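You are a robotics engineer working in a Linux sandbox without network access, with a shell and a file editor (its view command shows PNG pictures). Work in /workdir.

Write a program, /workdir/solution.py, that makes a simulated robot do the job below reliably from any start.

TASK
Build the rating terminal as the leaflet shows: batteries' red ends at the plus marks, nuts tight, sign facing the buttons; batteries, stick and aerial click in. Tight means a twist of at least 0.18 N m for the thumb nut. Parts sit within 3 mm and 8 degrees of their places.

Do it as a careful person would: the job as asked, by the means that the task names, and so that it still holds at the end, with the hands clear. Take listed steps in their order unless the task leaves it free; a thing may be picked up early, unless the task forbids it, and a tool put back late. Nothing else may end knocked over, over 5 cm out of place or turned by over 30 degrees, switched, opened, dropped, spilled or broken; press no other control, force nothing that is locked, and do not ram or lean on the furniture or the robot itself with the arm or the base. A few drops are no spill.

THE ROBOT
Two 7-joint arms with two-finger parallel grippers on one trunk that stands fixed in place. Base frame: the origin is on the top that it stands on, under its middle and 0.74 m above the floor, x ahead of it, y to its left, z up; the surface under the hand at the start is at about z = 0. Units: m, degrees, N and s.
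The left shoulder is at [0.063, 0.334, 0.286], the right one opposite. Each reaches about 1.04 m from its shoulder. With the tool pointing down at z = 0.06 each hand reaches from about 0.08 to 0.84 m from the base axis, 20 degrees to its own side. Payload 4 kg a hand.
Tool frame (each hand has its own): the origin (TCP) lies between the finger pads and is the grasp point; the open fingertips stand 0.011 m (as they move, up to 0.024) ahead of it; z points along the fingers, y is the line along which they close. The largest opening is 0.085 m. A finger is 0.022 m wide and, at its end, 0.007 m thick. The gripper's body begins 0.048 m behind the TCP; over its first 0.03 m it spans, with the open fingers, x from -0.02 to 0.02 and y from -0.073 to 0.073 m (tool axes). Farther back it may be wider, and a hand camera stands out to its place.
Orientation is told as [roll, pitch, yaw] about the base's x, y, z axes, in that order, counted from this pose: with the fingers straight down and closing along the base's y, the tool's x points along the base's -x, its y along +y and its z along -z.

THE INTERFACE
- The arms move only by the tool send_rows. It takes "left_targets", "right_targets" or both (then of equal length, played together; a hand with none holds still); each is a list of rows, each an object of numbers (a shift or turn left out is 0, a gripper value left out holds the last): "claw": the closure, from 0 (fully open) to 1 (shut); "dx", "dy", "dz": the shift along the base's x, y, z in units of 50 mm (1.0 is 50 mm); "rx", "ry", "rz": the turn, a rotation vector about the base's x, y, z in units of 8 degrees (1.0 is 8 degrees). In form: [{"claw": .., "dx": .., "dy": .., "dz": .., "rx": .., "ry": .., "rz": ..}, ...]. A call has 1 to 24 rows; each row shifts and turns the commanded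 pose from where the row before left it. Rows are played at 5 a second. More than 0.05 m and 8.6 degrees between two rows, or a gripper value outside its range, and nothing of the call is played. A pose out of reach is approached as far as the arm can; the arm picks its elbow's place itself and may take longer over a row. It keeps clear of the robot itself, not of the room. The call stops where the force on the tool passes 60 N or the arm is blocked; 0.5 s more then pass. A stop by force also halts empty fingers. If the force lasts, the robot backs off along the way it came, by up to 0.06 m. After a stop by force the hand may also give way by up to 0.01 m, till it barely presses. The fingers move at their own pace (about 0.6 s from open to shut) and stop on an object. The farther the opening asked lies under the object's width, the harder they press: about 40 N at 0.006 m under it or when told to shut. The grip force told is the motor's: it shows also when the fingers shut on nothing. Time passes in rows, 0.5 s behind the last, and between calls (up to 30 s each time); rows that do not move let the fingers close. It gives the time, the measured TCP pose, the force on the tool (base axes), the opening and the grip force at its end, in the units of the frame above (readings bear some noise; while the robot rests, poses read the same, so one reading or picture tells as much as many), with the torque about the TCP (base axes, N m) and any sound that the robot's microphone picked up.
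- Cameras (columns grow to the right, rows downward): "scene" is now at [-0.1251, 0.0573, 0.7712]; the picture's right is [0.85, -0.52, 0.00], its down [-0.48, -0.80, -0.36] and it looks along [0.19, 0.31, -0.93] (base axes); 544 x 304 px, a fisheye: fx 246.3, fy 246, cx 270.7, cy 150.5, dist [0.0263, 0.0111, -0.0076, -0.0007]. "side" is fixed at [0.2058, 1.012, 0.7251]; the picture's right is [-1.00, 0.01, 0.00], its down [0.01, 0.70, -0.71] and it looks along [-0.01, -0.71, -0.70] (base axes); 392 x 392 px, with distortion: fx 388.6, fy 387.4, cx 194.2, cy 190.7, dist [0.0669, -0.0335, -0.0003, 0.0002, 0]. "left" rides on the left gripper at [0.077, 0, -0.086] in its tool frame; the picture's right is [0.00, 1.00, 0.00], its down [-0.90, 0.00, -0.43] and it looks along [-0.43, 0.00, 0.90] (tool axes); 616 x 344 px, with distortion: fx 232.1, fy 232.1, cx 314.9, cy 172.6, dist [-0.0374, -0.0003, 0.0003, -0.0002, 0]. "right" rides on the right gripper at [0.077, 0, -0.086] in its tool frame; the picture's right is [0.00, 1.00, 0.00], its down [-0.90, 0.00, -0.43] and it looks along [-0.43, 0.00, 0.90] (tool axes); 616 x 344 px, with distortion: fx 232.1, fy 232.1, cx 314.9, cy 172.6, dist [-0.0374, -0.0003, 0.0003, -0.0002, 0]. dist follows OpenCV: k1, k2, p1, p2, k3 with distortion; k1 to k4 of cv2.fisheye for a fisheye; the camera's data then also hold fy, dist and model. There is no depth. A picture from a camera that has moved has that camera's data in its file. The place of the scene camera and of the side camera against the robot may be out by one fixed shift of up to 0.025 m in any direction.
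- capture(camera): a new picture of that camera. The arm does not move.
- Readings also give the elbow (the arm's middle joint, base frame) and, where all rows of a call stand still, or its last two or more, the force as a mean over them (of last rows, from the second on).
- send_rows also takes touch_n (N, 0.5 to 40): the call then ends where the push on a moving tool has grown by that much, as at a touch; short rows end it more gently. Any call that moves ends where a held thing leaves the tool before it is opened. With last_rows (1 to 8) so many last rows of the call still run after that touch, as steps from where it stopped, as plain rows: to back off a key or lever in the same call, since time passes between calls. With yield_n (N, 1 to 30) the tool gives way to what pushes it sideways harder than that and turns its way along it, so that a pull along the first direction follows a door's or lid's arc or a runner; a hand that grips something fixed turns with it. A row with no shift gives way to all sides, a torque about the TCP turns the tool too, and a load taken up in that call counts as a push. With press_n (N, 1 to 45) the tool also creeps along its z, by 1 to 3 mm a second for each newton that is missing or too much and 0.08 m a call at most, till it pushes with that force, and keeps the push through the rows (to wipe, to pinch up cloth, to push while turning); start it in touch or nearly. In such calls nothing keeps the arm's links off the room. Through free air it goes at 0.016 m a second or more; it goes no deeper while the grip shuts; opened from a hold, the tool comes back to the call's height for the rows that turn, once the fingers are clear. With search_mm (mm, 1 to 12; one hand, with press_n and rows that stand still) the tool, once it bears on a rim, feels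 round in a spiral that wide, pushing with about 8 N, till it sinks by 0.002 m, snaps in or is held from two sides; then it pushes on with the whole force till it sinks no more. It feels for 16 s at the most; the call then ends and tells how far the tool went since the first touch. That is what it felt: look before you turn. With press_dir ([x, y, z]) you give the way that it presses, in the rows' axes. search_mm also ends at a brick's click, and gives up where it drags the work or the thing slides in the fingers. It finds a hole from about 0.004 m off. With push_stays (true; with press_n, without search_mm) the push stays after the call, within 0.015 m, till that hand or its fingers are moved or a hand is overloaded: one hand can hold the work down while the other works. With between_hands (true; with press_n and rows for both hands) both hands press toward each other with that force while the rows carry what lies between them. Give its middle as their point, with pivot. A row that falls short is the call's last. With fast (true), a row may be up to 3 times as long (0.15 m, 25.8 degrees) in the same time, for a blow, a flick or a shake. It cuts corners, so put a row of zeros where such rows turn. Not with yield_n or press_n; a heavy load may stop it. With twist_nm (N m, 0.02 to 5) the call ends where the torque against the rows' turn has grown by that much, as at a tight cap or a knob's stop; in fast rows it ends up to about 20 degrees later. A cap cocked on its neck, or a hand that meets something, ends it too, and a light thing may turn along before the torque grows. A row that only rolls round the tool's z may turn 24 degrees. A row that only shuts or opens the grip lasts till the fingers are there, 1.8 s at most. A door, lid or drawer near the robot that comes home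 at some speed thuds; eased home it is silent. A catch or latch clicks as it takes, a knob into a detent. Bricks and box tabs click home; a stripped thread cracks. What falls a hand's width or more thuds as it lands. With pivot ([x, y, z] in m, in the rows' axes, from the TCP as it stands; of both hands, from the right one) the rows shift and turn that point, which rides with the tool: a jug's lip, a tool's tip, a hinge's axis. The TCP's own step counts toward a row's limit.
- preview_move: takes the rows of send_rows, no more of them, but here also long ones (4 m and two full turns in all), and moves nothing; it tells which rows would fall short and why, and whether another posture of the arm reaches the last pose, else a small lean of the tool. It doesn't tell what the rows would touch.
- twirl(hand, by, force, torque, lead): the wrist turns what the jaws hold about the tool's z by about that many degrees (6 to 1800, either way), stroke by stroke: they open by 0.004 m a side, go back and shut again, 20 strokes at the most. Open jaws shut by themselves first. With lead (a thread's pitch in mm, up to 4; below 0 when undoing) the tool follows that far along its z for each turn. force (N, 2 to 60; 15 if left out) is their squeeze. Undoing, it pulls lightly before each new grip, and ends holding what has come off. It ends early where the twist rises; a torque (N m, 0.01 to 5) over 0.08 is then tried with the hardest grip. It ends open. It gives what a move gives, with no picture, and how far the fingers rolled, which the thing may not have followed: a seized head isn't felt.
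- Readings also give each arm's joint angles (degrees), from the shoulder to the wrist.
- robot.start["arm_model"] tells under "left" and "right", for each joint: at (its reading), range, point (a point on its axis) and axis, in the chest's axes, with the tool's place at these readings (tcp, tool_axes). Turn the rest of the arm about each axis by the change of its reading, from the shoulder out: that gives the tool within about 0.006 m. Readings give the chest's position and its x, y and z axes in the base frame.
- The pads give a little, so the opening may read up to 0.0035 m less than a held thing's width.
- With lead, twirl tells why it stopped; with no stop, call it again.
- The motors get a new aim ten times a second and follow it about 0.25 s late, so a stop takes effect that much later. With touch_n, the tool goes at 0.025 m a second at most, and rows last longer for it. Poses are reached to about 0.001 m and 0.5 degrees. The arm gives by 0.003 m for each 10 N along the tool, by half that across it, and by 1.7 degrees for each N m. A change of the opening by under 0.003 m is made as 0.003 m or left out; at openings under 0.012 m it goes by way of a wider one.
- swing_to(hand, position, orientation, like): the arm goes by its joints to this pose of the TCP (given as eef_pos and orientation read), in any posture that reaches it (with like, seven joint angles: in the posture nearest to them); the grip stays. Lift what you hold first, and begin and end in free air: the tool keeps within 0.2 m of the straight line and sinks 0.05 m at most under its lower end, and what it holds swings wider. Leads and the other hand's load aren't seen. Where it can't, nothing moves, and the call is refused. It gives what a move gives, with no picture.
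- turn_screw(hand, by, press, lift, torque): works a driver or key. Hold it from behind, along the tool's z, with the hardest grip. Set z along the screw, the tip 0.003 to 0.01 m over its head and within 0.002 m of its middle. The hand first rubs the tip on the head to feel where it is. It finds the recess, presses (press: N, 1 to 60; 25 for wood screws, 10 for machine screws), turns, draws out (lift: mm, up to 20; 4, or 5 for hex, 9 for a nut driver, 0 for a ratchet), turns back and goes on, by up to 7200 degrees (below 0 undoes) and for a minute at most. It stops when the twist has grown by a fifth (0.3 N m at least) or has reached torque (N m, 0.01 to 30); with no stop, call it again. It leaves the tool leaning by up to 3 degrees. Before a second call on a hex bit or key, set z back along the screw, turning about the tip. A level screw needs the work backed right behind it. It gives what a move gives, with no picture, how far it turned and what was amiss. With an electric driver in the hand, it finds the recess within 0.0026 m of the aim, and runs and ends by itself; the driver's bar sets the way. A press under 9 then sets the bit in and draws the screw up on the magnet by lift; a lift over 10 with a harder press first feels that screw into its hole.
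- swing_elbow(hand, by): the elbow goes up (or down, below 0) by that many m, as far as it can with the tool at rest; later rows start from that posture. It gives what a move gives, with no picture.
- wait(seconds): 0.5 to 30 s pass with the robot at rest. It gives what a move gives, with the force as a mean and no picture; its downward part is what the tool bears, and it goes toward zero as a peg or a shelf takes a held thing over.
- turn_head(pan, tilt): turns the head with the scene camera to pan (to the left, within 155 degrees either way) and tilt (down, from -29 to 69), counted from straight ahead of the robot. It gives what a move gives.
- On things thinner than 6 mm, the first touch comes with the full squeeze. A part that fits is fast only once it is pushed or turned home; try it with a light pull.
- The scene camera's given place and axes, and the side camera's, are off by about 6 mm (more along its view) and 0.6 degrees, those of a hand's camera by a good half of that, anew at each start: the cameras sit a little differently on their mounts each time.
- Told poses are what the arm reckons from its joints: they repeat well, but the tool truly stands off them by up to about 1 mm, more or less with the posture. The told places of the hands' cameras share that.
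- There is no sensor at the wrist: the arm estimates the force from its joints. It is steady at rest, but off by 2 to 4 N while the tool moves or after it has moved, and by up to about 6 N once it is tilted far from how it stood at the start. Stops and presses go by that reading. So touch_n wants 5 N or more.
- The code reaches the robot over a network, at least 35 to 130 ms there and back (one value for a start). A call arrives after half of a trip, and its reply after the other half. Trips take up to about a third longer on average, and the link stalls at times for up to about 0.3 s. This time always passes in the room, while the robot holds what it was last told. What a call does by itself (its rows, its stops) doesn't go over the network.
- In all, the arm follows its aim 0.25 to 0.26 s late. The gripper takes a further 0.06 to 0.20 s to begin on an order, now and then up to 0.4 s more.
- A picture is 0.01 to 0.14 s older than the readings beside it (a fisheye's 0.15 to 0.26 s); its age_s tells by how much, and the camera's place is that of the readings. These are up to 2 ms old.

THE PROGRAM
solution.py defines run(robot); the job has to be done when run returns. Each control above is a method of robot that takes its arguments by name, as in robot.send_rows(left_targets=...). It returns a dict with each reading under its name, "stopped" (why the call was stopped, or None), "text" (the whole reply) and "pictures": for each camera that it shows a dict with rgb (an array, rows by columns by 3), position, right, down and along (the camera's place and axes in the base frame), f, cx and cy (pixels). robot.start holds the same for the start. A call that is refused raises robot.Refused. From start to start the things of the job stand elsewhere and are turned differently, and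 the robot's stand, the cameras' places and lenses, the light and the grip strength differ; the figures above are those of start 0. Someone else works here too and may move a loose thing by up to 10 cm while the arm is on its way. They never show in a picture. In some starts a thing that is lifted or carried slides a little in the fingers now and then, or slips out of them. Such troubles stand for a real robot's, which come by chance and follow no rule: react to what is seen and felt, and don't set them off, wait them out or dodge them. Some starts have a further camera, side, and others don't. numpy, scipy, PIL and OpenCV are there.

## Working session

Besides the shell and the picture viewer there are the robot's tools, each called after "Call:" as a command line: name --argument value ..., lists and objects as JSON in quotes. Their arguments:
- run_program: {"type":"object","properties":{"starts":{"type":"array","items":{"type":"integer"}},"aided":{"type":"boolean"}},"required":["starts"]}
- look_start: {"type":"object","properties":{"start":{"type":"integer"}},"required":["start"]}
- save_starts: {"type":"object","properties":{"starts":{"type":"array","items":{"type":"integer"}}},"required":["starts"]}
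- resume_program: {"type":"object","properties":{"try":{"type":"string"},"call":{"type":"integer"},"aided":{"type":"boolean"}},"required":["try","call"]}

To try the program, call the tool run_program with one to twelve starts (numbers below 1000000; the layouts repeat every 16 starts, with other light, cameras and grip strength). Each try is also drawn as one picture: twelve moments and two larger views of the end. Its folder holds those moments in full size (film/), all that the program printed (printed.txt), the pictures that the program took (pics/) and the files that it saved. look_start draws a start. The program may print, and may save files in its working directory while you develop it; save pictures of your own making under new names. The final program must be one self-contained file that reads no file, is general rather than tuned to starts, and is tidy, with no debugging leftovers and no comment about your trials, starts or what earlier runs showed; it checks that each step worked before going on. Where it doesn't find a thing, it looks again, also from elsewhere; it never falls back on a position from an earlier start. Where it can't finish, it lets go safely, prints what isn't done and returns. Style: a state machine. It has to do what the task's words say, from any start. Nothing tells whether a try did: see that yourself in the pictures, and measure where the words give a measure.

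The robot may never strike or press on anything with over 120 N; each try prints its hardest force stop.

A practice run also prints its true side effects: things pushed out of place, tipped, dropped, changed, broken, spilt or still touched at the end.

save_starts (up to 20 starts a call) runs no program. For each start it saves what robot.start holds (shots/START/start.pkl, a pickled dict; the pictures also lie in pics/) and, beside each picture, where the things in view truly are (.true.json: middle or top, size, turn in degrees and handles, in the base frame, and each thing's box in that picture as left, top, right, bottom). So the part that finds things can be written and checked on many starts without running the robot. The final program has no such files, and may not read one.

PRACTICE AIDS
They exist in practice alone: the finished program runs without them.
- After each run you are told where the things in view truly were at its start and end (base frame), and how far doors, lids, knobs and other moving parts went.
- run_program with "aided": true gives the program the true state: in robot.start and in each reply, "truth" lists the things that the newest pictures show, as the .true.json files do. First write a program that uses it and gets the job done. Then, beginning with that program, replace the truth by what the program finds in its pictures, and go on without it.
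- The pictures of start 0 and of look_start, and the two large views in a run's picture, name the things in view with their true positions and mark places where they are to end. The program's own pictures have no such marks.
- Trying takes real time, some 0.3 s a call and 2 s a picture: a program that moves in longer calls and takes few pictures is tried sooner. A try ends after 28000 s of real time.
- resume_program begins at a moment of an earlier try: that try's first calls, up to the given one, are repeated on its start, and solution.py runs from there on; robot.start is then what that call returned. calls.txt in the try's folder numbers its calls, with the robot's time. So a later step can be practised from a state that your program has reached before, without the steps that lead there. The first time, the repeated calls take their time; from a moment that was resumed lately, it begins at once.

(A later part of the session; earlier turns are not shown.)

```bash
cd /workdir && sed -n 290,460p src/40_job.py
```

```text
        bodies, whim = self.bodies(thing), thing.whim
        kind, arms, source = thing.kind, self.arms, None
        if self.held is None:
            source = Grasps(kind, thing.pose, arms, bodies, whim, self.on_seat(thing))
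        else:
            hold = self.move.hold._replace(tool=inverse(self.held), cost=0)
            kind, arms = dataclasses.replace(kind, holds=[hold], in_hand=True), [self.arm]
        move = best_move(source, Grasps(kind, self.seat(thing), arms, bodies, whim, True)) if self.misfits < MISFITS else None
        limit = np.inf if move is None else move.cost - DETOUR
        places = list(self.resting_places(kind.rests)) if limit > 1 else []
        target = Grasps(thing.kind, self.seat(thing), self.arms, bodies, whim, True)
        tipped = (Grasps(thing.kind, pose, self.arms, bodies, whim) for pose in places if abs(pose[2, :3] @ thing.pose[2, :3]) < 0.7)
        goals = [(DETOUR + last.cost, stage) for stage in tipped if (last := best_move(stage, target, limit - DETOUR))]
        goals = [(0, target)] + sorted(goals, key=lambda goal: goal[0])[:24]
        for pose in places:
            first = best_move(source, Grasps(kind, moved(pose, 0.01 * lies_flat(thing.shape, pose) * EZ), arms, bodies, whim), limit)
            if first is not None:
                stage, onward = Grasps(thing.kind, pose, self.arms, bodies, whim), 120 - angle(pose[:3, 2], thing.pose[:3, 2]) / 3
                for extra, goal in goals:
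                    second = best_move(stage, goal, min(onward, limit - first.cost) - extra)
                    onward = extra + second.cost if second else onward
                if first.cost + onward < limit:
                    move, limit = first, first.cost + onward
        if move is None and self.held is not None:
            places = self.resting_places(all_ways(frame(thing.pose[:3, :3])))
            move = next(filter(None, (best_move(None, Grasps(kind, moved(pose, 0.01 * EZ), arms, bodies, whim)) for pose in places)), None)
        if move is None:
            raise NoGrasp(f"no grasp takes the {thing.name} further")
        return move

    def plan_drag(self):
        """The move of the face plate that takes the case to where the present nut can be turned."""
        plate, whim = self.plate, self.part.whim
        others = self.bodies(self.case, *(thing for thing in self.parts if thing.fitted))
        source = Grasps(PLATE_KIND, plate.pose, self.arms, others, whim)
        for room in (0.02, 0.012):
            for goal in itertools.islice(drags(self.case.pose, others + self.rest, lambda pose: self.spare_room(pose) > room), 20):
                move = best_move(source, Grasps(PLATE_KIND, goal @ plate.seat, self.arms, others, whim), 8)
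                if move is not None:
                    return move
        raise Setback("there is no room to turn the thumb nut")

    def reach_for(self, tool, name):
        """Takes the open fingers down around a thing from above."""
        self.go(backed(tool, HOVER), [tool])
        self.arm.line(backed(tool, 0.035))
        if self.arm.feel(tool, 5 * MM, 9) and apart(self.arm.pose, tool)[0] > 2 * MM:
            raise Setback(f"the fingers met something on the way to the {name}")

    # ---- the states: getting to know the table

    def rise(self):
        for arm in self.arms:
            x, _, z = arm.pose[:3, 3]
            arm.line(moved(arm.aim, (min(0, 0.42 - x), 0, 0.34 - z)), 0.045)
        return self.survey

    def survey(self):
        """Finds the table's ends, the large things and the leaflet."""
        self.look_everywhere(0.05 * bool(self.case.tries))
        self.see_table()
        self.find_large(self.tray, self.case, self.board, self.plate)
        if self.leaflet is None:
            self.leaflet = find_leaflet(Evidence(self.views, self.bodies()), self.table)
        if self.case.pose is None:
            raise Setback("the case was not found")
        return self.calibrate

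    def calibrate(self):
        """Finds how each camera sits on its hand, from views of the case all round."""
        for arm in self.arms:
            self.use(arm)
            views = []
            for bearing, opening in ((-120, 0.085), (-40, 0.03), (40, 0.06), (120, 0.015)):
                arm.grip(opening)
                views += self.view_from(self.case.pose[:3, 3], 0.14, bearing)
            if len(views) < 2:
                raise Setback("the case could not be viewed")
            arm.mount, pose, quality = calibrate(views, CASE, self.case.pose, self.furniture)
            if quality < 0.6:
                raise Setback(f"the {arm.side} camera's place was not found")
            if arm is self.left:
                self.set_case(pose)
            arm.offset = arm.offset + self.case.pose[:3, 3] - pose[:3, 3]
            for view in self.views + views:
                if view.side == arm.side:
                    view.mount, view.offset = arm.mount, arm.offset
        self.read_marks(views)
        return self.find_parts

    def read_marks(self, views):
        """Turns each battery's seat so that its red end lies at the bay's plus mark."""
        spots = np.array([(x, y, 0) for x in range(-3, 4) for y in range(-3, 4)]) * MM
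        for battery in self.parts[:len(BAYS)]:
            redness = 0
            for side, view in itertools.product(SIDES, views):
                pixels = view.project(carry(self.case.pose, spots + (battery.seat[0, 3] + side * MARK_X * MM, MARK_Y * MM, FLOOR * MM)))
                colours = view.sample(pixels[None])[0]
                redness += side * np.clip(colours[:, 0] - colours[:, 1], 0, None) @ view.inside(pixels, 1)
            battery.seat = frame(turn(EY, np.copysign(90, redness))[:3, :3], battery.seat[:3, 3])

    def find_parts(self):
        """Finds everything else in the survey's views, now that the cameras' places are known."""
        if self.leaflet is not None:
            self.leaflet = trace_leaflet(self.views, self.leaflet, self.furniture[:1])
        self.find_large(self.tray, self.board, self.plate)
        for thing in (self.tray, self.board, self.plate):
            if thing.pose is None and self.case.tries < 3:
                raise Setback(f"the {thing.name} was not found")
        if self.board.pose is not None and self.plate.pose is not None:
            self.rest = [(PLATE_REST, self.board.pose @ turn(EZ, 180 * ((inverse(self.board.pose) @ self.plate.pose)[1, 3] < 0)))]
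        for thing in sorted(self.parts, key=lambda thing: (thing.home is None, "button" not in thing.name)):
            if thing.pose is None:
                thing.pose = self.search(thing, self.table)
            if thing.pose is None and thing.home is not None and self.tray.pose is not None:
                thing.last_seen = carry(self.tray.pose @ thing.home, thing.shape.middle)
        return self.choose

    # ---- the states: one part after the other

    def choose(self):
        self.part = next((thing for thing in self.parts if not thing.fitted), None)
        self.misfits = 0
        if self.part is None:
            return self.inspect if self.unfastened() else self.finish
        if self.part.tries > PATIENCE:
            return self.finish
        if self.part.kind.screws and self.spare_room(self.case.pose) < min(4 + 2 * self.part.tries, 10) * MM:
            return self.drag_case
        if self.part is self.plate and self.unfastened():
            return self.inspect
        return self.seek if self.part.pose is None else self.approach

    def drag_case(self):
        """Drags the case by the block on its face plate to where a hand can stand upright over the next stud."""
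        plate, (arm, hold, grasp, _, goal, _) = self.plate, self.plan_drag()
        self.part.tries += 1
        self.use(arm)
        arm.grip(grasp.opening)
        self.go(backed(grasp.tool, HOVER), [grasp.tool, goal @ hold.tool])
        self.see_case([self.look()], plate, self.bodies(plate))
        self.reach_for(plate.pose @ hold.tool, plate.name)
        arm.grip(0)
        arm.play([pose @ hold.tool for pose in between(plate.pose, goal, 5 * MM, 2)], touch_n=25)
        self.set_case(arm.pose @ inverse(plate.seat @ hold.tool))
        arm.grip(grasp.opening)
        arm.line(backed(arm.aim, HOVER), 0.02)
        self.see_case([self.look()] + self.view_from(plate.centre, 0.14, 0), plate, self.bodies(plate))
        return self.choose

    def seek(self):
        """Looks for a part that is missing: by turns around where it was and all over the table, then closely at any trace."""
        thing = self.part
        thing.searches += 1
        if thing.last_seen is None or thing.searches % 2 == 0 or thing.tries % 5 == 4:
            self.look_everywhere(0.05)
            tray = self.search(self.tray, self.table)
            self.tray.pose = self.tray.pose if tray is None else tray
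        elif thing.searches == 1:
            self.look_over(thing.last_seen * (1, 1, 0), 0.22)
        else:
            self.look_over((thing.last_seen + np.random.uniform(-0.06, 0.06, 3)) * (1, 1, 0), 0.14)
        thing.pose = self.search(thing, self.table)
        if thing.pose is None and self.views and isinstance(thing.finder, Small):
            traces = list(thing.finder.spots(Evidence(self.views, self.bodies()), self.table))
            if traces:
                self.look_over(traces[(thing.searches - 1) // 2 % len(traces)], 0.12)
                thing.pose = self.search(thing, self.table)
        if thing.pose is None:
            raise Setback(f"the {thing.name} was not found")
        thing.searches = 0
```

```bash
cd /workdir && sed -n 15,30p runs/068_start179/calls.txt; echo; grep -l "leant" runs/*/log.txt 2>/dev/null; echo; cat runs/068_start179/elbow.txt | head -5; cat runs/068_start179/printed.txt | tail -5; cat dev/mk.sh
```

```text
15 19.5 s send_rows
16 19.5 s capture
17 21.4 s swing_to
18 23.6 s swing_to
19 23.7 s preview_move
20 25.3 s send_rows
21 26.1 s send_rows
22 26.2 s preview_move
23 28.5 s send_rows
24 28.6 s capture
25 28.8 s preview_move
26 30.0 s send_rows
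27 30.1 s capture
28 30.2 s preview_move
29 32.0 s send_rows
30 32.1 s capture

runs/026_start0/log.txt
runs/030_start3/log.txt
runs/031_start29/log.txt
runs/034_start19/log.txt
runs/035_start19/log.txt
runs/035_start20/log.txt
runs/035_start21/log.txt
runs/036_start20/log.txt
runs/038_start60/log.txt
runs/068_start179/log.txt

1 send_rows ('l', [0.1909, 0.386, 0.6819], [-20.7, 19.4, 24.1, 78.0, -7.8, 84.2, -135.6]) ('r', [0.175, -0.218, 0.6749], [46.2, 22.4, -0.1, 86.3, -0.1, 71.3, 133.8])
2 send_rows ('l', [0.1909, 0.386, 0.6819], [-20.7, 19.4, 24.1, 78.0, -7.9, 84.2, -135.6]) ('r', [0.165, -0.2302, 0.681], [45.6, 20.1, -1.0, 75.6, 0.3, 84.2, 133.5])
4 send_rows ('l', [0.1001, 0.385, 0.7011], [-49.0, 9.1, 15.2, 92.5, -2.6, 78.8, 4.4]) ('r', [0.165, -0.2302, 0.681], [45.6, 20.2, -1.0, 75.5, 0.3, 84.2, 133.5])
5 send_rows ('l', [0.1009, 0.385, 0.7009], [-48.9, 9.1, 15.2, 92.4, -2.5, 78.8, 4.2]) ('r', [0.165, -0.2302, 0.681], [45.6, 20.2, -1.0, 75.5, 0.3, 84.2, 133.5])
7 send_rows ('l', [0.1009, 0.385, 0.7009], [-48.9, 9.1, 15.2, 92.4, -2.5, 78.8, 4.2]) ('r', [0.082, -0.1851, 0.6802], [83.6, 19.9, 30.8, 87.1, -0.4, 68.4, -54.9])
The terminal is built.
fitted 15 time 1344.3
#!/bin/bash
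# usage: mk.sh [RESUME path] [STOP expr] [VERBOSE]
cd /workdir; cat src/[0-4]*.py dev/harness.py > solution.py
R=${1:+$(realpath $1)}
echo "RESUME='$R'; VERBOSE=${3:-0}; STOP=lambda job,state: ${2:-False}; DROP=lambda job: ${DROP:-False}; ONLY=${ONLY:-()}" >> solution.py
[ -n "$EXTRA" ] && cat $EXTRA >> solution.py
python -m py_compile solution.py && rm -rf __pycache__
```

```bash
cd /workdir && for d in runs/069_*; do echo $d $(tail -1 $d/elbow.txt); done; cat dev/tail.py 2>/dev/null | head -120; ls dev
```

```text
runs/069_start179 651 send_rows ('l', [0.1119, 0.3808, 0.7], [-40.0, 9.6, 25.9, 92.3, -3.9, 79.5, 6.6]) ('r', [0.175, -0.2908, 0.6891], [21.5, 16.8, -1.8, 82.1, 0.5, 80.9, -13.1])
runs/069_start187 758 send_rows ('l', [0.099, 0.386, 0.7009], [-50.3, 9.2, 13.4, 92.2, -2.1, 79.1, 4.2]) ('r', [0.1521, -0.2901, 0.6952], [26.8, 13.4, 23.1, 87.4, -5.3, 80.4, 6.4])
runs/069_start188 759 send_rows ('l', [0.119, 0.3769, 0.7], [-33.8, 9.8, 33.7, 92.6, -5.6, 79.5, 8.2]) ('r', [0.1691, -0.2632, 0.6869], [34.2, 17.4, 16.6, 81.8, -5.4, 82.1, -7.5])
runs/069_start189 766 send_rows ('l', [0.108, 0.3811, 0.701], [-41.5, 9.2, 24.5, 92.6, -4.1, 79.0, 6.8]) ('r', [0.151, -0.319, 0.697], [10.2, 12.5, 4.0, 87.9, -0.9, 79.6, 3.8])
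runs/069_start190 710 send_rows ('l', [0.1029, 0.3859, 0.7012], [-47.9, 9.3, 16.9, 92.1, -3.1, 79.2, 5.3]) ('r', [0.153, -0.3157, 0.6959], [12.2, 12.6, 20.9, 88.2, -4.4, 80.0, 19.0])
runs/069_start191 665 send_rows ('l', [0.1021, 0.3842, 0.701], [-46.8, 9.1, 17.1, 92.3, -2.5, 78.9, 4.2]) ('r', [0.1501, -0.286, 0.6939], [29.3, 13.4, 25.7, 87.7, -5.9, 79.9, 6.4])
runs/069_start192 654 send_rows ('l', [0.0989, 0.383, 0.701], [-48.8, 8.7, 15.3, 92.7, -2.5, 78.8, 4.3]) ('r', [0.1518, -0.314, 0.696], [13.5, 12.7, 7.8, 87.8, -2.0, 79.3, 4.4])
runs/069_start193 762 send_rows ('l', [0.096, 0.3862, 0.7009], [-52.2, 8.9, 11.4, 92.4, -1.8, 78.7, 3.9]) ('r', [0.1479, -0.281, 0.6943], [32.5, 13.4, 30.5, 88.2, -7.1, 80.1, 8.2])
runs/069_start194 646 send_rows ('l', [0.1111, 0.379, 0.7012], [-38.9, 9.2, 26.9, 92.8, -4.0, 79.0, 6.3]) ('r', [0.1541, -0.3199, 0.6959], [9.4, 12.7, 18.1, 88.2, -4.5, 79.8, 19.0])
runs/069_start195 691 send_rows ('l', [0.107, 0.3829, 0.7011], [-43.9, 9.4, 21.3, 92.2, -3.6, 79.2, 5.5]) ('r', [0.1798, -0.291, 0.687], [20.5, 17.4, -3.1, 81.3, 1.2, 81.4, -13.3])
runs/069_start204 707 send_rows ('l', [0.1189, 0.3771, 0.6999], [-33.9, 9.8, 34.0, 92.5, -5.7, 79.6, 8.5]) ('r', [0.1739, -0.29, 0.689], [21.7, 16.6, 0.7, 82.3, -0.2, 81.4, -10.7])
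runs/069_start211 668 send_rows ('l', [0.095, 0.3879, 0.7009], [-54.2, 9.1, 9.1, 92.1, -1.4, 78.8, 3.5]) ('r', [0.174, -0.2902, 0.689], [22.0, 16.7, -1.3, 82.6, 0.6, 80.6, -13.4])
L004.pkl
ba.py
base.py
c1.py
cal0.pkl
calb.py
case0.pkl
ch.py
cy.sh
d1.py
d2.py
data.py
dims.py
e1.py
e2.py
e3.py
e4.py
ed.py
fb.py
fb.sh
fc.py
fc.sh
fd.py
fe.py
fv.py
fw.py
g1.py
g2.py
g3.py
g4.py
g5.py
g6.py
g7.py
g8.py
gd.py
gs.py
harness.py
hb.py
hc.py
hd.py
hs.py
ins.py
ip.py
l1.py
lg.sh
lib0.py
margins.py
mk.sh
mm.sh
mock.py
mont.py
nv.py
p1.py
p2.py
pl.py
pl.sh
plate0.pkl
pp.py
pv.py
r1.py
re126.py
re150.py
rebuild.py
sb.sh
sb2.py
sheet.py
st.py
t1.py
tb.py
w1.py
x.py
```

```bash
cd /workdir && cat src/[0-4]*.py > solution.py && python -m py_compile solution.py && rm -rf __pycache__ && awk 'length>140' solution.py | wc -l && wc -l solution.py && cp solution.py /tmp/final4.py && head -20 solution.py && grep -n "open(\|pickle\|truth\|imwrite\|\.save(\|print(" solution.py; grep -n -i "start [0-9]\|trial\|run [0-9]\|layout" solution.py; python -m pyflakes solution.py 2>&1 | head
```

```text
0
2561 solution.py
"""Builds the rating terminal with two arms and their hand cameras."""

import collections
import contextlib
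import copy
import dataclasses
import functools
import itertools
import re

import cv2
import numpy as np
from scipy.ndimage import gaussian_filter1d
from scipy.spatial.transform import Rotation


# --------------------------------------------------------------------------- geometry

MM = 0.001
EX, EY, EZ = np.eye(3)
1145:def sign_print(evidence, T):
1960:        if thing is self.sign and sign_print(Evidence(self.views, others), pose) < 1.2:
2545:        print(f"Not done: {', '.join(undone)} ({self.failed})." if undone else "The terminal is built.")
python3.13: No module named pyflakes
```

Call:
run_program --starts '[196,197,198,199,200,201,202,203,205,206,207,208]'

```text
start 196: the program ran to its end; ended at 1738 s after 947 calls; force stops 0; side effects: none; picture: runs/070_start196/film.png
truly, at the start (base frame, m): terminal case middle [0.305, 0.256, 0.022], turned -91.0 degrees; switch board middle [0.361, 0.526, 0.02], turned -87.0 degrees; face plate middle [0.206, 0.604, 0.022], turned 115.0 degrees; one-star button middle [0.042, 0.072, 0.015], turned -179.0 degrees; two-star button middle [0.105, 0.058, 0.015], turned -18.0 degrees; three-star button middle [0.131, -0.147, 0.015], turned 149.0 degrees; four-star button middle [0.215, 0.025, 0.02], turned -90.0 degrees; five-star button middle [0.215, -0.025, 0.02], turned -90.0 degrees; counter sign middle [0.38, -0.025, 0.05], turned -90.0 degrees; battery middle [0.129, 0.229, 0.007], turned 129.0 degrees; battery middle [0.321, -0.211, 0.007], turned 94.0 degrees; battery middle [0.275, 0.052, 0.019], turned 173.0 degrees; thumb nut middle [0.334, 0.05, 0.019], turned 5.0 degrees; thumb nut middle [0.333, -0.108, 0.019], turned 16.0 degrees; memory stick middle [0.37, 0.065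, 0.025], turned -90.0 degrees; aerial middle [0.37, -0.115, 0.052], turned -90.0 degrees
truly, at the end (base frame, m): terminal case middle [0.305, 0.259, 0.022], turned -91.0 degrees; switch board middle [0.27, 0.259, 0.018], turned -91.0 degrees; face plate middle [0.304, 0.259, 0.04], turned -91.0 degrees; one-star button middle [0.272, 0.343, 0.032], turned -79.0 degrees; two-star button middle [0.271, 0.301, 0.032], turned -29.0 degrees; three-star button middle [0.27, 0.259, 0.032], turned 175.0 degrees; four-star button middle [0.269, 0.217, 0.032], turned -62.0 degrees; five-star button middle [0.268, 0.175, 0.032], turned -75.0 degrees; counter sign middle [0.35, 0.258, 0.074], turned -91.0 degrees; battery middle [0.339, 0.191, 0.019], turned -92.0 degrees; battery middle [0.342, 0.325, 0.019], turned -90.0 degrees; battery middle [0.341, 0.258, 0.02], turned -93.0 degrees; thumb nut middle [0.338, 0.145, 0.041], turned -16.0 degrees; thumb nut middle [0.343, 0.371, 0.041], turned 29.0 degrees; memory stick middle [0.352, 0.325, 0.06], turned -91.0 degrees; aerial middle [0.348, 0.191, 0.078], turned -62.0 degrees
The terminal is built.

start 197: the program ran to its end; ended at 1551 s after 885 calls; force stops 0; side effects: none; picture: runs/070_start197/film.png
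truly, at the start (base frame, m): terminal case middle [0.32, 0.218, 0.022], turned 73.0 degrees; switch board middle [0.348, 0.581, 0.02], turned -76.0 degrees; face plate middle [0.224, 0.551, 0.024], turned -76.0 degrees; one-star button middle [0.215, -0.125, 0.02], turned -90.0 degrees; two-star button middle [0.121, 0.106, 0.015], turned 30.0 degrees; three-star button middle [0.287, -0.288, 0.015], turned -73.0 degrees; four-star button middle [0.173, -0.033, 0.015], turned 96.0 degrees; five-star button middle [0.126, -0.088, 0.015], turned 70.0 degrees; counter sign middle [0.38, -0.075, 0.05], turned -90.0 degrees; battery middle [0.123, -0.212, 0.007], turned 158.0 degrees; battery middle [0.302, 0.021, 0.019], turned 41.0 degrees; battery middle [0.455, -0.143, 0.007], turned 129.0 degrees; thumb nut middle [0.346, -0.056, 0.019], turned 29.0 degrees; thumb nut middle [0.291, -0.222, 0.007], turned -170.0 degrees; memory stick middle [0.37, 0.015, 0.025], turned -90.0 degrees; aerial middle [0.37, -0.165, 0.052], turned -90.0 degrees
truly, at the end (base frame, m): terminal case middle [0.32, 0.218, 0.022], turned 73.0 degrees; switch board middle [0.352, 0.208, 0.018], turned -107.0 degrees; face plate middle [0.32, 0.217, 0.04], turned 73.0 degrees; one-star button middle [0.328, 0.127, 0.032], turned -62.0 degrees; two-star button middle [0.34, 0.167, 0.032], turned 14.0 degrees; three-star button middle [0.352, 0.208, 0.032], turned 45.0 degrees; four-star button middle [0.364, 0.247, 0.032], turned 40.0 degrees; five-star button middle [0.376, 0.288, 0.032], turned 174.0 degrees; counter sign middle [0.276, 0.23, 0.074], turned 73.0 degrees; battery middle [0.304, 0.292, 0.019], turned 74.0 degrees; battery middle [0.266, 0.164, 0.019], turned 73.0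 degrees; battery middle [0.285, 0.228, 0.019], turned 74.0 degrees; thumb nut middle [0.253, 0.12, 0.041], turned 70.0 degrees; thumb nut middle [0.318, 0.336, 0.041], turned -165.0 degrees; memory stick middle [0.257, 0.167, 0.06], turned 74.0 degrees; aerial middle [0.295, 0.294, 0.078], turned -48.0 degrees
The terminal is built.

start 198: the program ran to its end; ended at 1222 s after 669 calls; force stops 0; side effects: none; picture: runs/070_start198/film.png
truly, at the start (base frame, m): terminal case middle [0.302, 0.067, 0.022], turned 101.0 degrees; switch board middle [0.449, 0.421, 0.02], turned -79.0 degrees; face plate middle [0.267, 0.409, 0.024], turned 180.0 degrees; one-star button middle [0.215, -0.275, 0.02], turned -90.0 degrees; two-star button middle [0.137, 0.014, 0.015], turned -168.0 degrees; three-star button middle [0.046, -0.171, 0.015], turned 70.0 degrees; four-star button middle [0.176, -0.173, 0.015], turned -146.0 degrees; five-star button middle [0.107, -0.162, 0.015], turned -179.0 degrees; counter sign middle [0.38, -0.225, 0.05], turned -90.0 degrees; battery middle [0.3, -0.217, 0.019], turned 179.0 degrees; battery middle [0.316, -0.394, 0.007], turned 1.0 degrees; battery middle [0.444, -0.234, 0.007], turned -124.0 degrees; thumb nut middle [0.271, -0.12, 0.019], turned -106.0 degrees; thumb nut middle [0.315, -0.279, 0.019], turned 136.0 degrees; memory stick middle [0.37, -0.135, 0.025], turned -90.0 degrees; aerial middle [0.37, -0.315, 0.052], turned -90.0 degrees
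truly, at the end (base frame, m): terminal case middle [0.302, 0.066, 0.022], turned 101.0 degrees; switch board middle [0.336, 0.073, 0.018], turned -79.0 degrees; face plate middle [0.302, 0.066, 0.04], turned 101.0 degrees; one-star button middle [0.352, -0.01, 0.032], turned -64.0 degrees; two-star button middle [0.344, 0.032, 0.032], turned -172.0 degrees; three-star button middle [0.336, 0.073, 0.032], turned 126.0 degrees; four-star button middle [0.328, 0.114, 0.032], turned 0.0 degrees; five-star button middle [0.32, 0.156, 0.032], turned -154.0 degrees; counter sign middle [0.258, 0.058, 0.074], turned 101.0 degrees; battery middle [0.279, -0.006, 0.019], turned 102.0 degrees; battery middle [0.267, 0.06, 0.019], turned 100.0 degrees; battery middle [0.254, 0.126, 0.019], turned 100.0 degrees; thumb nut middle [0.246, 0.171, 0.041], turned -158.0 degrees; thumb nut middle [0.288, -0.051, 0.041], turned 151.0 degrees; memory stick middle [0.27, -0.008, 0.06], turned 102.0 degrees; aerial middle [0.245, 0.124, 0.078], turned -19.0 degrees
The terminal is built.

start 199: the program ran to its end; ended at 1422 s after 770 calls; force stops 0; side effects: none; picture: runs/070_start199/film.png
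truly, at the start (base frame, m): terminal case middle [0.275, 0.289, 0.022], turned 0.0 degrees; switch board middle [0.325, 0.546, 0.02], turned -112.0 degrees; face plate middle [0.208, 0.594, 0.024], turned -112.0 degrees; one-star button middle [0.102, -0.066, 0.015], turned -143.0 degrees; two-star button middle [0.267, 0.084, 0.015], turned 73.0 degrees; three-star button middle [0.091, -0.162, 0.015], turned -67.0 degrees; four-star button middle [0.054, 0.119, 0.015], turned 106.0 degrees; five-star button middle [0.221, -0.054, 0.02], turned -91.0 degrees; counter sign middle [0.386, -0.055, 0.05], turned -91.0 degrees; battery middle [0.236, -0.201, 0.007], turned -6.0 degrees; battery middle [0.455, -0.134, 0.007], turned 93.0 degrees; battery middle [0.481, -0.064, 0.007], turned 105.0 degrees; thumb nut middle [0.33, -0.01, 0.019], turned -91.0 degrees; thumb nut middle [0.356, -0.092, 0.019], turned -15.0 degrees; memory stick middle [0.377, 0.035, 0.025], turned -91.0 degrees; aerial middle [0.376, -0.145, 0.052], turned -91.0 degrees
truly, at the end (base frame, m): terminal case middle [0.316, 0.245, 0.022], turned -24.0 degrees; switch board middle [0.302, 0.214, 0.018], turned 156.0 degrees; face plate middle [0.316, 0.245, 0.04], turned -24.0 degrees; one-star button middle [0.226, 0.247, 0.032], turned -166.0 degrees; two-star button middle [0.264, 0.231, 0.032], turned -5.0 degrees; three-star button middle [0.303, 0.214, 0.032], turned -60.0 degrees; four-star button middle [0.341, 0.197, 0.032], turned 23.0 degrees; five-star button middle [0.379, 0.18, 0.032], turned -70.0 degrees; counter sign middle [0.335, 0.287, 0.074], turned -24.0 degrees; battery middle [0.269, 0.305, 0.019], turned -24.0 degrees; battery middle [0.392, 0.251, 0.019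], turned -24.0 degrees; battery middle [0.33, 0.278, 0.019], turned -23.0 degrees; thumb nut middle [0.434, 0.232, 0.041], turned -83.0 degrees; thumb nut middle [0.227, 0.323, 0.041], turned 62.0 degrees; memory stick middle [0.273, 0.314, 0.06], turned -24.0 degrees; aerial middle [0.396, 0.259, 0.078], turned -55.0 degrees
The terminal is built.

start 200: the program ran to its end; ended at 1293 s after 705 calls; force stops 0; side effects: none; picture: runs/070_start200/film.png
truly, at the start (base frame, m): terminal case middle [0.245, 0.167, 0.022], turned -94.0 degrees; switch board middle [0.348, 0.507, 0.02], turned -86.0 degrees; face plate middle [0.174, 0.565, 0.023], turned 121.0 degrees; one-star button middle [0.202, -0.244, 0.015], turned 13.0 degrees; two-star button middle [0.102, -0.009, 0.015], turned 130.0 degrees; three-star button middle [0.354, -0.305, 0.015], turned -130.0 degrees; four-star button middle [0.23, -0.078, 0.02], turned -86.0 degrees; five-star button middle [0.07, -0.111, 0.015], turned -94.0 degrees; counter sign middle [0.398, -0.116, 0.05], turned -86.0 degrees; battery middle [0.245, -0.017, 0.019], turned -172.0 degrees; battery middle [0.124, 0.037, 0.007], turned 24.0 degrees; battery middle [0.466, -0.184, 0.007], turned -101.0 degrees; thumb nut middle [0.338, -0.075, 0.019], turned -86.0 degrees; thumb nut middle [0.37, -0.156, 0.019], turned -164.0 degrees; memory stick middle [0.382, -0.027, 0.025], turned -86.0 degrees; aerial middle [0.394, -0.207, 0.052], turned -86.0 degrees
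truly, at the end (base frame, m): terminal case middle [0.245, 0.167, 0.022], turned -94.0 degrees; switch board middle [0.211, 0.17, 0.018], turned -94.0 degrees; face plate middle [0.244, 0.168, 0.04], turned -94.0 degrees; one-star button middle [0.216, 0.254, 0.032], turned -22.0 degrees; two-star button middle [0.214, 0.212, 0.032], turned -173.0 degrees; three-star button middle [0.211, 0.17, 0.032], turned -59.0 degrees; four-star button middle [0.208, 0.128, 0.032], turned -75.0 degrees; five-star button middle [0.205, 0.086, 0.032], turned -68.0 degrees; counter sign middle [0.291, 0.165, 0.074], turned -94.0 degrees; battery middle [0.285, 0.232, 0.019], turned -95.0 degrees; battery middle [0.281, 0.165, 0.019], turned -94.0 degrees; battery middle [0.276, 0.098, 0.019], turned -95.0 degrees; thumb nut middle [0.288, 0.277, 0.041], turned -86.0 degrees; thumb nut middle [0.273, 0.052, 0.041], turned -81.0 degrees; memory stick middle [0.294, 0.231, 0.06], turned -93.0 degrees; aerial middle [0.286, 0.098, 0.078], turned -45.0 degrees
The terminal is built.

start 201: the program ran to its end; ended at 1331 s after 731 calls; force stops 0; side effects: none; picture: runs/070_start201/film.png
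truly, at the start (base frame, m): terminal case middle [0.293, 0.235, 0.022], turned 85.0 degrees; switch board middle [0.345, 0.547, 0.02], turned -78.0 degrees; face plate middle [0.163, 0.565, 0.025], turned -169.0 degrees; one-star button middle [0.132, -0.146, 0.016], turned -33.0 degrees; two-star button middle [0.134, 0.033, 0.016], turned 163.0 degrees; three-star button middle [0.386, -0.266, 0.015], turned 64.0 degrees; four-star button middle [0.169, -0.025, 0.02], turned -91.0 degrees; five-star button middle [0.168, -0.075, 0.02], turned -91.0 degrees; counter sign middle [0.333, -0.077, 0.05], turned -91.0 degrees; battery middle [0.198, -0.243, 0.007], turned -153.0 degrees; battery middle [0.257, -0.187, 0.019], turned 174.0 degrees; battery middle [0.169, 0.142, 0.007], turned -20.0 degrees; thumb nut middle [0.277, -0.031, 0.019], turned -91.0 degrees; thumb nut middle [0.276, -0.121, 0.019], turned -91.0 degrees; memory stick middle [0.325, 0.013, 0.025], turned -91.0 degrees; aerial middle [0.322, -0.167, 0.052], turned -91.0 degrees
truly, at the end (base frame, m): terminal case middle [0.288, 0.224, 0.022], turned 96.0 degrees; switch board middle [0.322, 0.227, 0.018], turned -84.0 degrees; face plate middle [0.289, 0.224, 0.04], turned 96.0 degrees; one-star button middle [0.33, 0.144, 0.032], turned 130.0 degrees; two-star button middle [0.326, 0.186, 0.032], turned -147.0 degrees; three-star button middle [0.322, 0.227, 0.032], turned 131.0 degrees; four-star button middle [0.318, 0.269, 0.032], turned -85.0 degrees; five-star button middle [0.314, 0.311, 0.032], turned 34.0 degrees; counter sign middle [0.241, 0.218, 0.073], turned 96.0 degrees; battery middle [0.259, 0.154, 0.019], turned 96.0 degrees; battery middle [0.253, 0.221, 0.019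], turned 95.0 degrees; thumb nut middle [0.241, 0.333, 0.041], turned -90.0 degrees; thumb nut middle [0.264, 0.108, 0.041], turned 52.0 degrees; memory stick middle [0.25, 0.153, 0.06], turned 96.0 degrees; aerial middle [0.236, 0.286, 0.078], turned -40.0 degrees; plate rest middle [0.262, 0.53, 0.007], turned -78.0 degrees
The terminal is built.

start 202: the program ran to its end; ended at 1979 s after 1082 calls; force stops 0; side effects: none; picture: runs/070_start202/film.png
truly, at the start (base frame, m): terminal case middle [0.227, 0.257, 0.022], turned 92.0 degrees; switch board middle [0.391, 0.559, 0.02], turned -91.0 degrees; face plate middle [0.201, 0.577, 0.024], turned -4.0 degrees; one-star button middle [0.084, -0.132, 0.015], turned -138.0 degrees; two-star button middle [0.153, 0.065, 0.02], turned -87.0 degrees; three-star button middle [0.096, -0.22, 0.015], turned -17.0 degrees; four-star button middle [0.155, 0.015, 0.02], turned -87.0 degrees; five-star button middle [0.158, -0.035, 0.02], turned -87.0 degrees; counter sign middle [0.323, -0.026, 0.05], turned -87.0 degrees; battery middle [0.274, -0.252, 0.007], turned -175.0 degrees; battery middle [0.07, -0.045, 0.007], turned 81.0 degrees; battery middle [0.271, -0.143, 0.019], turned 45.0 degrees; thumb nut middle [0.261, 0.05, 0.019], turned 58.0 degrees; thumb nut middle [0.259, -0.045, 0.019], turned 63.0 degrees; memory stick middle [0.308, 0.063, 0.025], turned -87.0 degrees; aerial middle [0.318, -0.117, 0.052], turned -87.0 degrees
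truly, at the end (base frame, m): terminal case middle [0.289, 0.266, 0.022], turned 68.0 degrees; switch board middle [0.321, 0.253, 0.018], turned -112.0 degrees; face plate middle [0.289, 0.266, 0.04], turned 68.0 degrees; one-star button middle [0.289, 0.176, 0.032], turned -115.0 degrees; two-star button middle [0.305, 0.215, 0.032], turned -111.0 degrees; three-star button middle [0.32, 0.254, 0.032], turned -133.0 degrees; four-star button middle [0.337, 0.293, 0.032], turned -109.0 degrees; five-star button middle [0.352, 0.332, 0.032], turned -94.0 degrees; counter sign middle [0.248, 0.283, 0.073], turned 68.0 degrees; battery middle [0.281, 0.341, 0.019], turned 67.0 degrees; battery middle [0.231, 0.217, 0.019], turned 68.0 degrees; thumb nut middle [0.299, 0.384, 0.041], turned 143.0 degrees; thumb nut middle [0.214, 0.175, 0.041], turned 35.0 degrees; memory stick middle [0.222, 0.223, 0.06], turned 67.0 degrees; aerial middle [0.272, 0.346, 0.078], turned 177.0 degrees; plate rest middle [0.306, 0.56, 0.007], turned -91.0 degrees
The terminal is built.

start 203: the program ran to its end; ended at 1443 s after 766 calls; force stops 0; side effects: none; picture: runs/070_start203/film.png
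truly, at the start (base frame, m): terminal case middle [0.269, 0.263, 0.022], turned -96.0 degrees; switch board middle [0.313, 0.62, 0.02], turned -77.0 degrees; face plate middle [0.117, 0.61, 0.024], turned -44.0 degrees; one-star button middle [0.215, -0.075, 0.02], turned -90.0 degrees; two-star button middle [0.09, 0.135, 0.015], turned -52.0 degrees; three-star button middle [0.146, -0.118, 0.015], turned 88.0 degrees; four-star button middle [0.215, 0.025, 0.02], turned -90.0 degrees; five-star button middle [0.074, 0.045, 0.015], turned 83.0 degrees; counter sign middle [0.38, -0.025, 0.05], turned -90.0 degrees; battery middle [0.42, -0.142, 0.013], turned 153.0 degrees; battery middle [0.437, -0.091, 0.007], turned -45.0 degrees; battery middle [0.308, -0.18, 0.007], turned 76.0 degrees; thumb nut middle [0.323, 0.02, 0.019], turned -90.0 degrees; thumb nut middle [0.301, -0.103, 0.019], turned 51.0 degrees; memory stick middle [0.37, 0.065, 0.025], turned -90.0 degrees; aerial middle [0.37, -0.115, 0.052], turned -90.0 degrees
truly, at the end (base frame, m): terminal case middle [0.269, 0.262, 0.022], turned -96.0 degrees; switch board middle [0.235, 0.266, 0.018], turned -96.0 degrees; face plate middle [0.268, 0.262, 0.04], turned -96.0 degrees; one-star button middle [0.244, 0.349, 0.032], turned 39.0 degrees; two-star button middle [0.239, 0.308, 0.032], turned -73.0 degrees; three-star button middle [0.235, 0.266, 0.032], turned -144.0 degrees; four-star button middle [0.23, 0.224, 0.032], turned -81.0 degrees; five-star button middle [0.226, 0.183, 0.032], turned 91.0 degrees; counter sign middle [0.313, 0.257, 0.074], turned -96.0 degrees; battery middle [0.312, 0.325, 0.019], turned -97.0 degrees; battery middle [0.297, 0.192, 0.019], turned -97.0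 degrees; battery middle [0.304, 0.258, 0.019], turned -97.0 degrees; thumb nut middle [0.292, 0.146, 0.041], turned -113.0 degrees; thumb nut middle [0.317, 0.371, 0.041], turned 34.0 degrees; memory stick middle [0.321, 0.324, 0.06], turned -96.0 degrees; aerial middle [0.306, 0.19, 0.078], turned -51.0 degrees
The terminal is built.

start 205: the program ran to its end; ended at 1701 s after 917 calls; force stops 0; side effects: none; picture: runs/070_start205/film.png
truly, at the start (base frame, m): terminal case middle [0.281, 0.27, 0.022], turned -84.0 degrees; switch board middle [0.321, 0.584, 0.02], turned -98.0 degrees; face plate middle [0.195, 0.601, 0.024], turned -98.0 degrees; one-star button middle [0.233, -0.101, 0.02], turned -90.0 degrees; two-star button middle [0.064, 0.191, 0.015], turned -125.0 degrees; three-star button middle [0.122, -0.09, 0.015], turned -127.0 degrees; four-star button middle [0.234, -0.001, 0.02], turned -90.0 degrees; five-star button middle [0.043, 0.097, 0.015], turned -51.0 degrees; counter sign middle [0.398, -0.052, 0.05], turned -90.0 degrees; battery middle [0.471, 0.058, 0.007], turned 94.0 degrees; battery middle [0.158, -0.191, 0.007], turned -127.0 degrees; battery middle [0.152, 0.077, 0.007], turned -126.0 degrees; thumb nut middle [0.348, 0.086, 0.012], turned 179.0 degrees; thumb nut middle [0.341, -0.097, 0.019], turned -90.0 degrees; memory stick middle [0.389, 0.038, 0.025], turned -90.0 degrees; aerial middle [0.388, -0.142, 0.052], turned -90.0 degrees
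truly, at the end (base frame, m): terminal case middle [0.28, 0.27, 0.022], turned -84.0 degrees; switch board middle [0.247, 0.266, 0.018], turned -84.0 degrees; face plate middle [0.281, 0.27, 0.04], turned -84.0 degrees; one-star button middle [0.238, 0.35, 0.032], turned -174.0 degrees; two-star button middle [0.243, 0.308, 0.032], turned 45.0 degrees; three-star button middle [0.247, 0.266, 0.032], turned -76.0 degrees; four-star button middle [0.251, 0.224, 0.032], turned -38.0 degrees; five-star button middle [0.256, 0.182, 0.032], turned -75.0 degrees; counter sign middle [0.325, 0.276, 0.073], turned -84.0 degrees; battery middle [0.324, 0.208, 0.019], turned -84.0 degrees; battery middle [0.309, 0.341, 0.019], turned -84.0 degrees; battery middle [0.316, 0.274, 0.019], turned -84.0 degrees; thumb nut middle [0.329, 0.162, 0.041], turned -163.0 degrees; thumb nut middle [0.304, 0.386, 0.041], turned -158.0 degrees; memory stick middle [0.319, 0.343, 0.06], turned -84.0 degrees; aerial middle [0.334, 0.209, 0.078], turned -54.0 degrees
The terminal is built.

start 206: the program ran to its end; ended at 1290 s after 690 calls; force stops 0; side effects: none; picture: runs/070_start206/film.png
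truly, at the start (base frame, m): terminal case middle [0.252, 0.167, 0.022], turned -91.0 degrees; switch board middle [0.362, 0.482, 0.02], turned -85.0 degrees; face plate middle [0.235, 0.471, 0.024], turned -85.0 degrees; one-star button middle [0.21, -0.26, 0.016], turned 8.0 degrees; two-star button middle [0.039, 0.121, 0.015], turned 122.0 degrees; three-star button middle [0.178, -0.323, 0.015], turned -170.0 degrees; four-star button middle [0.215, -0.075, 0.02], turned -90.0 degrees; five-star button middle [0.07, -0.128, 0.015], turned 123.0 degrees; counter sign middle [0.38, -0.125, 0.05], turned -90.0 degrees; battery middle [0.455, -0.133, 0.007], turned -131.0 degrees; battery middle [0.467, -0.08, 0.007], turned 67.0 degrees; battery middle [0.128, -0.093, 0.007], turned 104.0 degrees; thumb nut middle [0.317, -0.065, 0.019], turned 11.0 degrees; thumb nut middle [0.291, -0.214, 0.019], turned 92.0 degrees; memory stick middle [0.37, -0.035, 0.025], turned -90.0 degrees; aerial middle [0.37, -0.215, 0.052], turned -90.0 degrees
truly, at the end (base frame, m): terminal case middle [0.252, 0.167, 0.022], turned -91.0 degrees; switch board middle [0.218, 0.167, 0.018], turned -91.0 degrees; face plate middle [0.252, 0.168, 0.04], turned -91.0 degrees; one-star button middle [0.22, 0.252, 0.032], turned -109.0 degrees; two-star button middle [0.219, 0.21, 0.032], turned 107.0 degrees; three-star button middle [0.219, 0.167, 0.032], turned 54.0 degrees; four-star button middle [0.218, 0.125, 0.032], turned -76.0 degrees; five-star button middle [0.217, 0.084, 0.032], turned 153.0 degrees; counter sign middle [0.297, 0.167, 0.074], turned -91.0 degrees; battery middle [0.288, 0.167, 0.019], turned -90.0 degrees; battery middle [0.287, 0.1, 0.019], turned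 -92.0 degrees; battery middle [0.289, 0.234, 0.019], turned -91.0 degrees; thumb nut middle [0.29, 0.28, 0.041], turned 23.0 degrees; thumb nut middle [0.287, 0.054, 0.041], turned 102.0 degrees; memory stick middle [0.299, 0.234, 0.06], turned -90.0 degrees; aerial middle [0.297, 0.1, 0.078], turned -45.0 degrees
The terminal is built.

start 207: the program ran to its end; ended at 1237 s after 677 calls; force stops 1, the hardest at 60 N; side effects: none; picture: runs/070_start207/film.png
truly, at the start (base frame, m): terminal case middle [0.273, 0.259, 0.022], turned -86.0 degrees; switch board middle [0.383, 0.571, 0.02], turned -95.0 degrees; face plate middle [0.231, 0.583, 0.024], turned 85.0 degrees; one-star button middle [0.094, -0.006, 0.015], turned -46.0 degrees; two-star button middle [0.232, 0.062, 0.02], turned -91.0 degrees; three-star button middle [0.113, -0.105, 0.015], turned -22.0 degrees; four-star button middle [0.053, 0.117, 0.015], turned -28.0 degrees; five-star button middle [0.231, -0.038, 0.02], turned -91.0 degrees; counter sign middle [0.396, -0.039, 0.05], turned -91.0 degrees; battery middle [0.147, 0.14, 0.007], turned -147.0 degrees; battery middle [0.393, 0.233, 0.007], turned -17.0 degrees; battery middle [0.39, 0.175, 0.007], turned -49.0 degrees; thumb nut middle [0.34, 0.006, 0.019], turned -91.0 degrees; thumb nut middle [0.339, -0.084, 0.019], turned -91.0 degrees; memory stick middle [0.387, 0.051, 0.025], turned -91.0 degrees; aerial middle [0.386, -0.129, 0.052], turned -91.0 degrees
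truly, at the end (base frame, m): terminal case middle [0.273, 0.259, 0.022], turned -86.0 degrees; switch board middle [0.239, 0.257, 0.018], turned -86.0 degrees; face plate middle [0.272, 0.259, 0.04], turned -86.0 degrees; one-star button middle [0.233, 0.341, 0.032], turned -103.0 degrees; two-star button middle [0.236, 0.299, 0.032], turned -72.0 degrees; three-star button middle [0.239, 0.257, 0.032], turned -3.0 degrees; four-star button middle [0.241, 0.215, 0.032], turned -39.0 degrees; five-star button middle [0.244, 0.173, 0.032], turned -86.0 degrees; counter sign middle [0.316, 0.262, 0.073], turned -86.0 degrees; battery middle [0.313, 0.195, 0.019], turned -87.0 degrees; battery middle [0.304, 0.329, 0.019], turned -86.0 degrees; battery middle [0.308, 0.262, 0.019], turned -87.0 degrees; thumb nut middle [0.316, 0.149, 0.041], turned -82.0 degrees; thumb nut middle [0.301, 0.375, 0.041], turned -70.0 degrees; memory stick middle [0.313, 0.329, 0.06], turned -87.0 degrees; aerial middle [0.322, 0.195, 0.078], turned -57.0 degrees
The terminal is built.

start 208: the program ran to its end; ended at 1231 s after 689 calls; force stops 0; side effects: none; picture: runs/070_start208/film.png
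truly, at the start (base frame, m): terminal case middle [0.303, 0.271, 0.022], turned -71.0 degrees; switch board middle [0.373, 0.579, 0.02], turned -92.0 degrees; face plate middle [0.183, 0.601, 0.024], turned -153.0 degrees; one-star button middle [0.114, -0.076, 0.015], turned -27.0 degrees; two-star button middle [0.145, 0.188, 0.015], turned 175.0 degrees; three-star button middle [0.215, -0.125, 0.02], turned -90.0 degrees; four-star button middle [0.087, 0.032, 0.015], turned 72.0 degrees; five-star button middle [0.215, -0.025, 0.02], turned -90.0 degrees; counter sign middle [0.38, -0.025, 0.05], turned -90.0 degrees; battery middle [0.138, 0.246, 0.007], turned -24.0 degrees; battery middle [0.397, 0.06, 0.019], turned 98.0 degrees; battery middle [0.194, -0.188, 0.007], turned -90.0 degrees; thumb nut middle [0.281, 0.02, 0.019], turned -9.0 degrees; thumb nut middle [0.296, -0.053, 0.019], turned -127.0 degrees; memory stick middle [0.37, 0.065, 0.025], turned -90.0 degrees; aerial middle [0.37, -0.115, 0.052], turned -90.0 degrees
truly, at the end (base frame, m): terminal case middle [0.3, 0.271, 0.022], turned -70.0 degrees; switch board middle [0.268, 0.26, 0.018], turned -70.0 degrees; face plate middle [0.3, 0.271, 0.04], turned -71.0 degrees; one-star button middle [0.24, 0.339, 0.032], turned 53.0 degrees; two-star button middle [0.254, 0.299, 0.032], turned 179.0 degrees; three-star button middle [0.269, 0.26, 0.032], turned -10.0 degrees; four-star button middle [0.282, 0.22, 0.032], turned 105.0 degrees; five-star button middle [0.297, 0.181, 0.032], turned -85.0 degrees; counter sign middle [0.345, 0.287, 0.073], turned -71.0 degrees; battery middle [0.312, 0.347, 0.019], turned -70.0 degrees; battery middle [0.334, 0.283, 0.019], turned -69.0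 degrees; battery middle [0.357, 0.22, 0.019], turned -70.0 degrees; thumb nut middle [0.372, 0.177, 0.041], turned 19.0 degrees; thumb nut middle [0.296, 0.39, 0.041], turned -88.0 degrees; memory stick middle [0.321, 0.349, 0.06], turned -72.0 degrees; aerial middle [0.366, 0.223, 0.078], turned -58.0 degrees
The terminal is built.
```

```bash
cd /workdir && cmp solution.py /tmp/final4.py && echo same; for d in runs/070_*; do echo "$d waits: $(grep wait $d/calls.txt | tr '\n' ';') | $(cat $d/printed.txt | tr '\n' ' ')"; done; ls runs/070_start201 runs/070_start201/pics | head -20; cat dev/sheet.py
```

```text
same
runs/070_start196 waits: 346 476.7 s wait;372 516.4 s wait; | The terminal is built. 
runs/070_start197 waits: 141 220.7 s wait;629 1193.8 s wait;819 1465.4 s wait; | The terminal is built. 
runs/070_start198 waits:  | The terminal is built. 
runs/070_start199 waits:  | The terminal is built. 
runs/070_start200 waits:  | The terminal is built. 
runs/070_start201 waits: 403 543.3 s wait;464 617.8 s wait; | The terminal is built. 
runs/070_start202 waits:  | The terminal is built. 
runs/070_start203 waits:  | The terminal is built. 
runs/070_start205 waits: 323 492.7 s wait; | The terminal is built. 
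runs/070_start206 waits:  | The terminal is built. 
runs/070_start207 waits:  | The terminal is built. 
runs/070_start208 waits:  | The terminal is built. 
runs/070_start201:
calls.txt
film
film.png
pics
printed.txt
solution.py

runs/070_start201/pics:
000_left.json
000_left.png
000_right.json
000_right.png
000_scene.json
000_scene.png
000_side.json
000_side.png
014_right.json
014_right.png
017_right.json
import sys; A=sys.argv[:]
exec(open('/workdir/dev/st.py').read())
run=A[1]; t0,t1=float(A[2]),float(A[3])
caps=[(int(l.split()[0]),float(l.split()[1])) for l in open('runs/'+run+'/calls.txt') if 'capture' in l]
caps=[c for c in caps if t0<c[1]<t1]; print(len(caps))
if len(caps)>30: caps=[caps[int(i)] for i in np.linspace(0,len(caps)-1,30)]
ims=[]
for n,t in caps:
    f=picfile(run,n); im=cv2.resize(cv2.imread(f),None,fx=.5,fy=.5,interpolation=cv2.INTER_AREA); p=json.load(open(f[:-3]+'json'))
    cv2.putText(im,f'{n} {t:.0f}s {f.split("_")[-1][0]} z{p["position"][2]:.2f}',(3,14),0,.5,(255,0,255),1); ims.append(im)
ims+=[ims[0]*0]*(-len(ims)%5)
cv2.imwrite(A[4],np.vstack([np.hstack(ims[i:i+5]) for i in range(0,len(ims),5)]))
```

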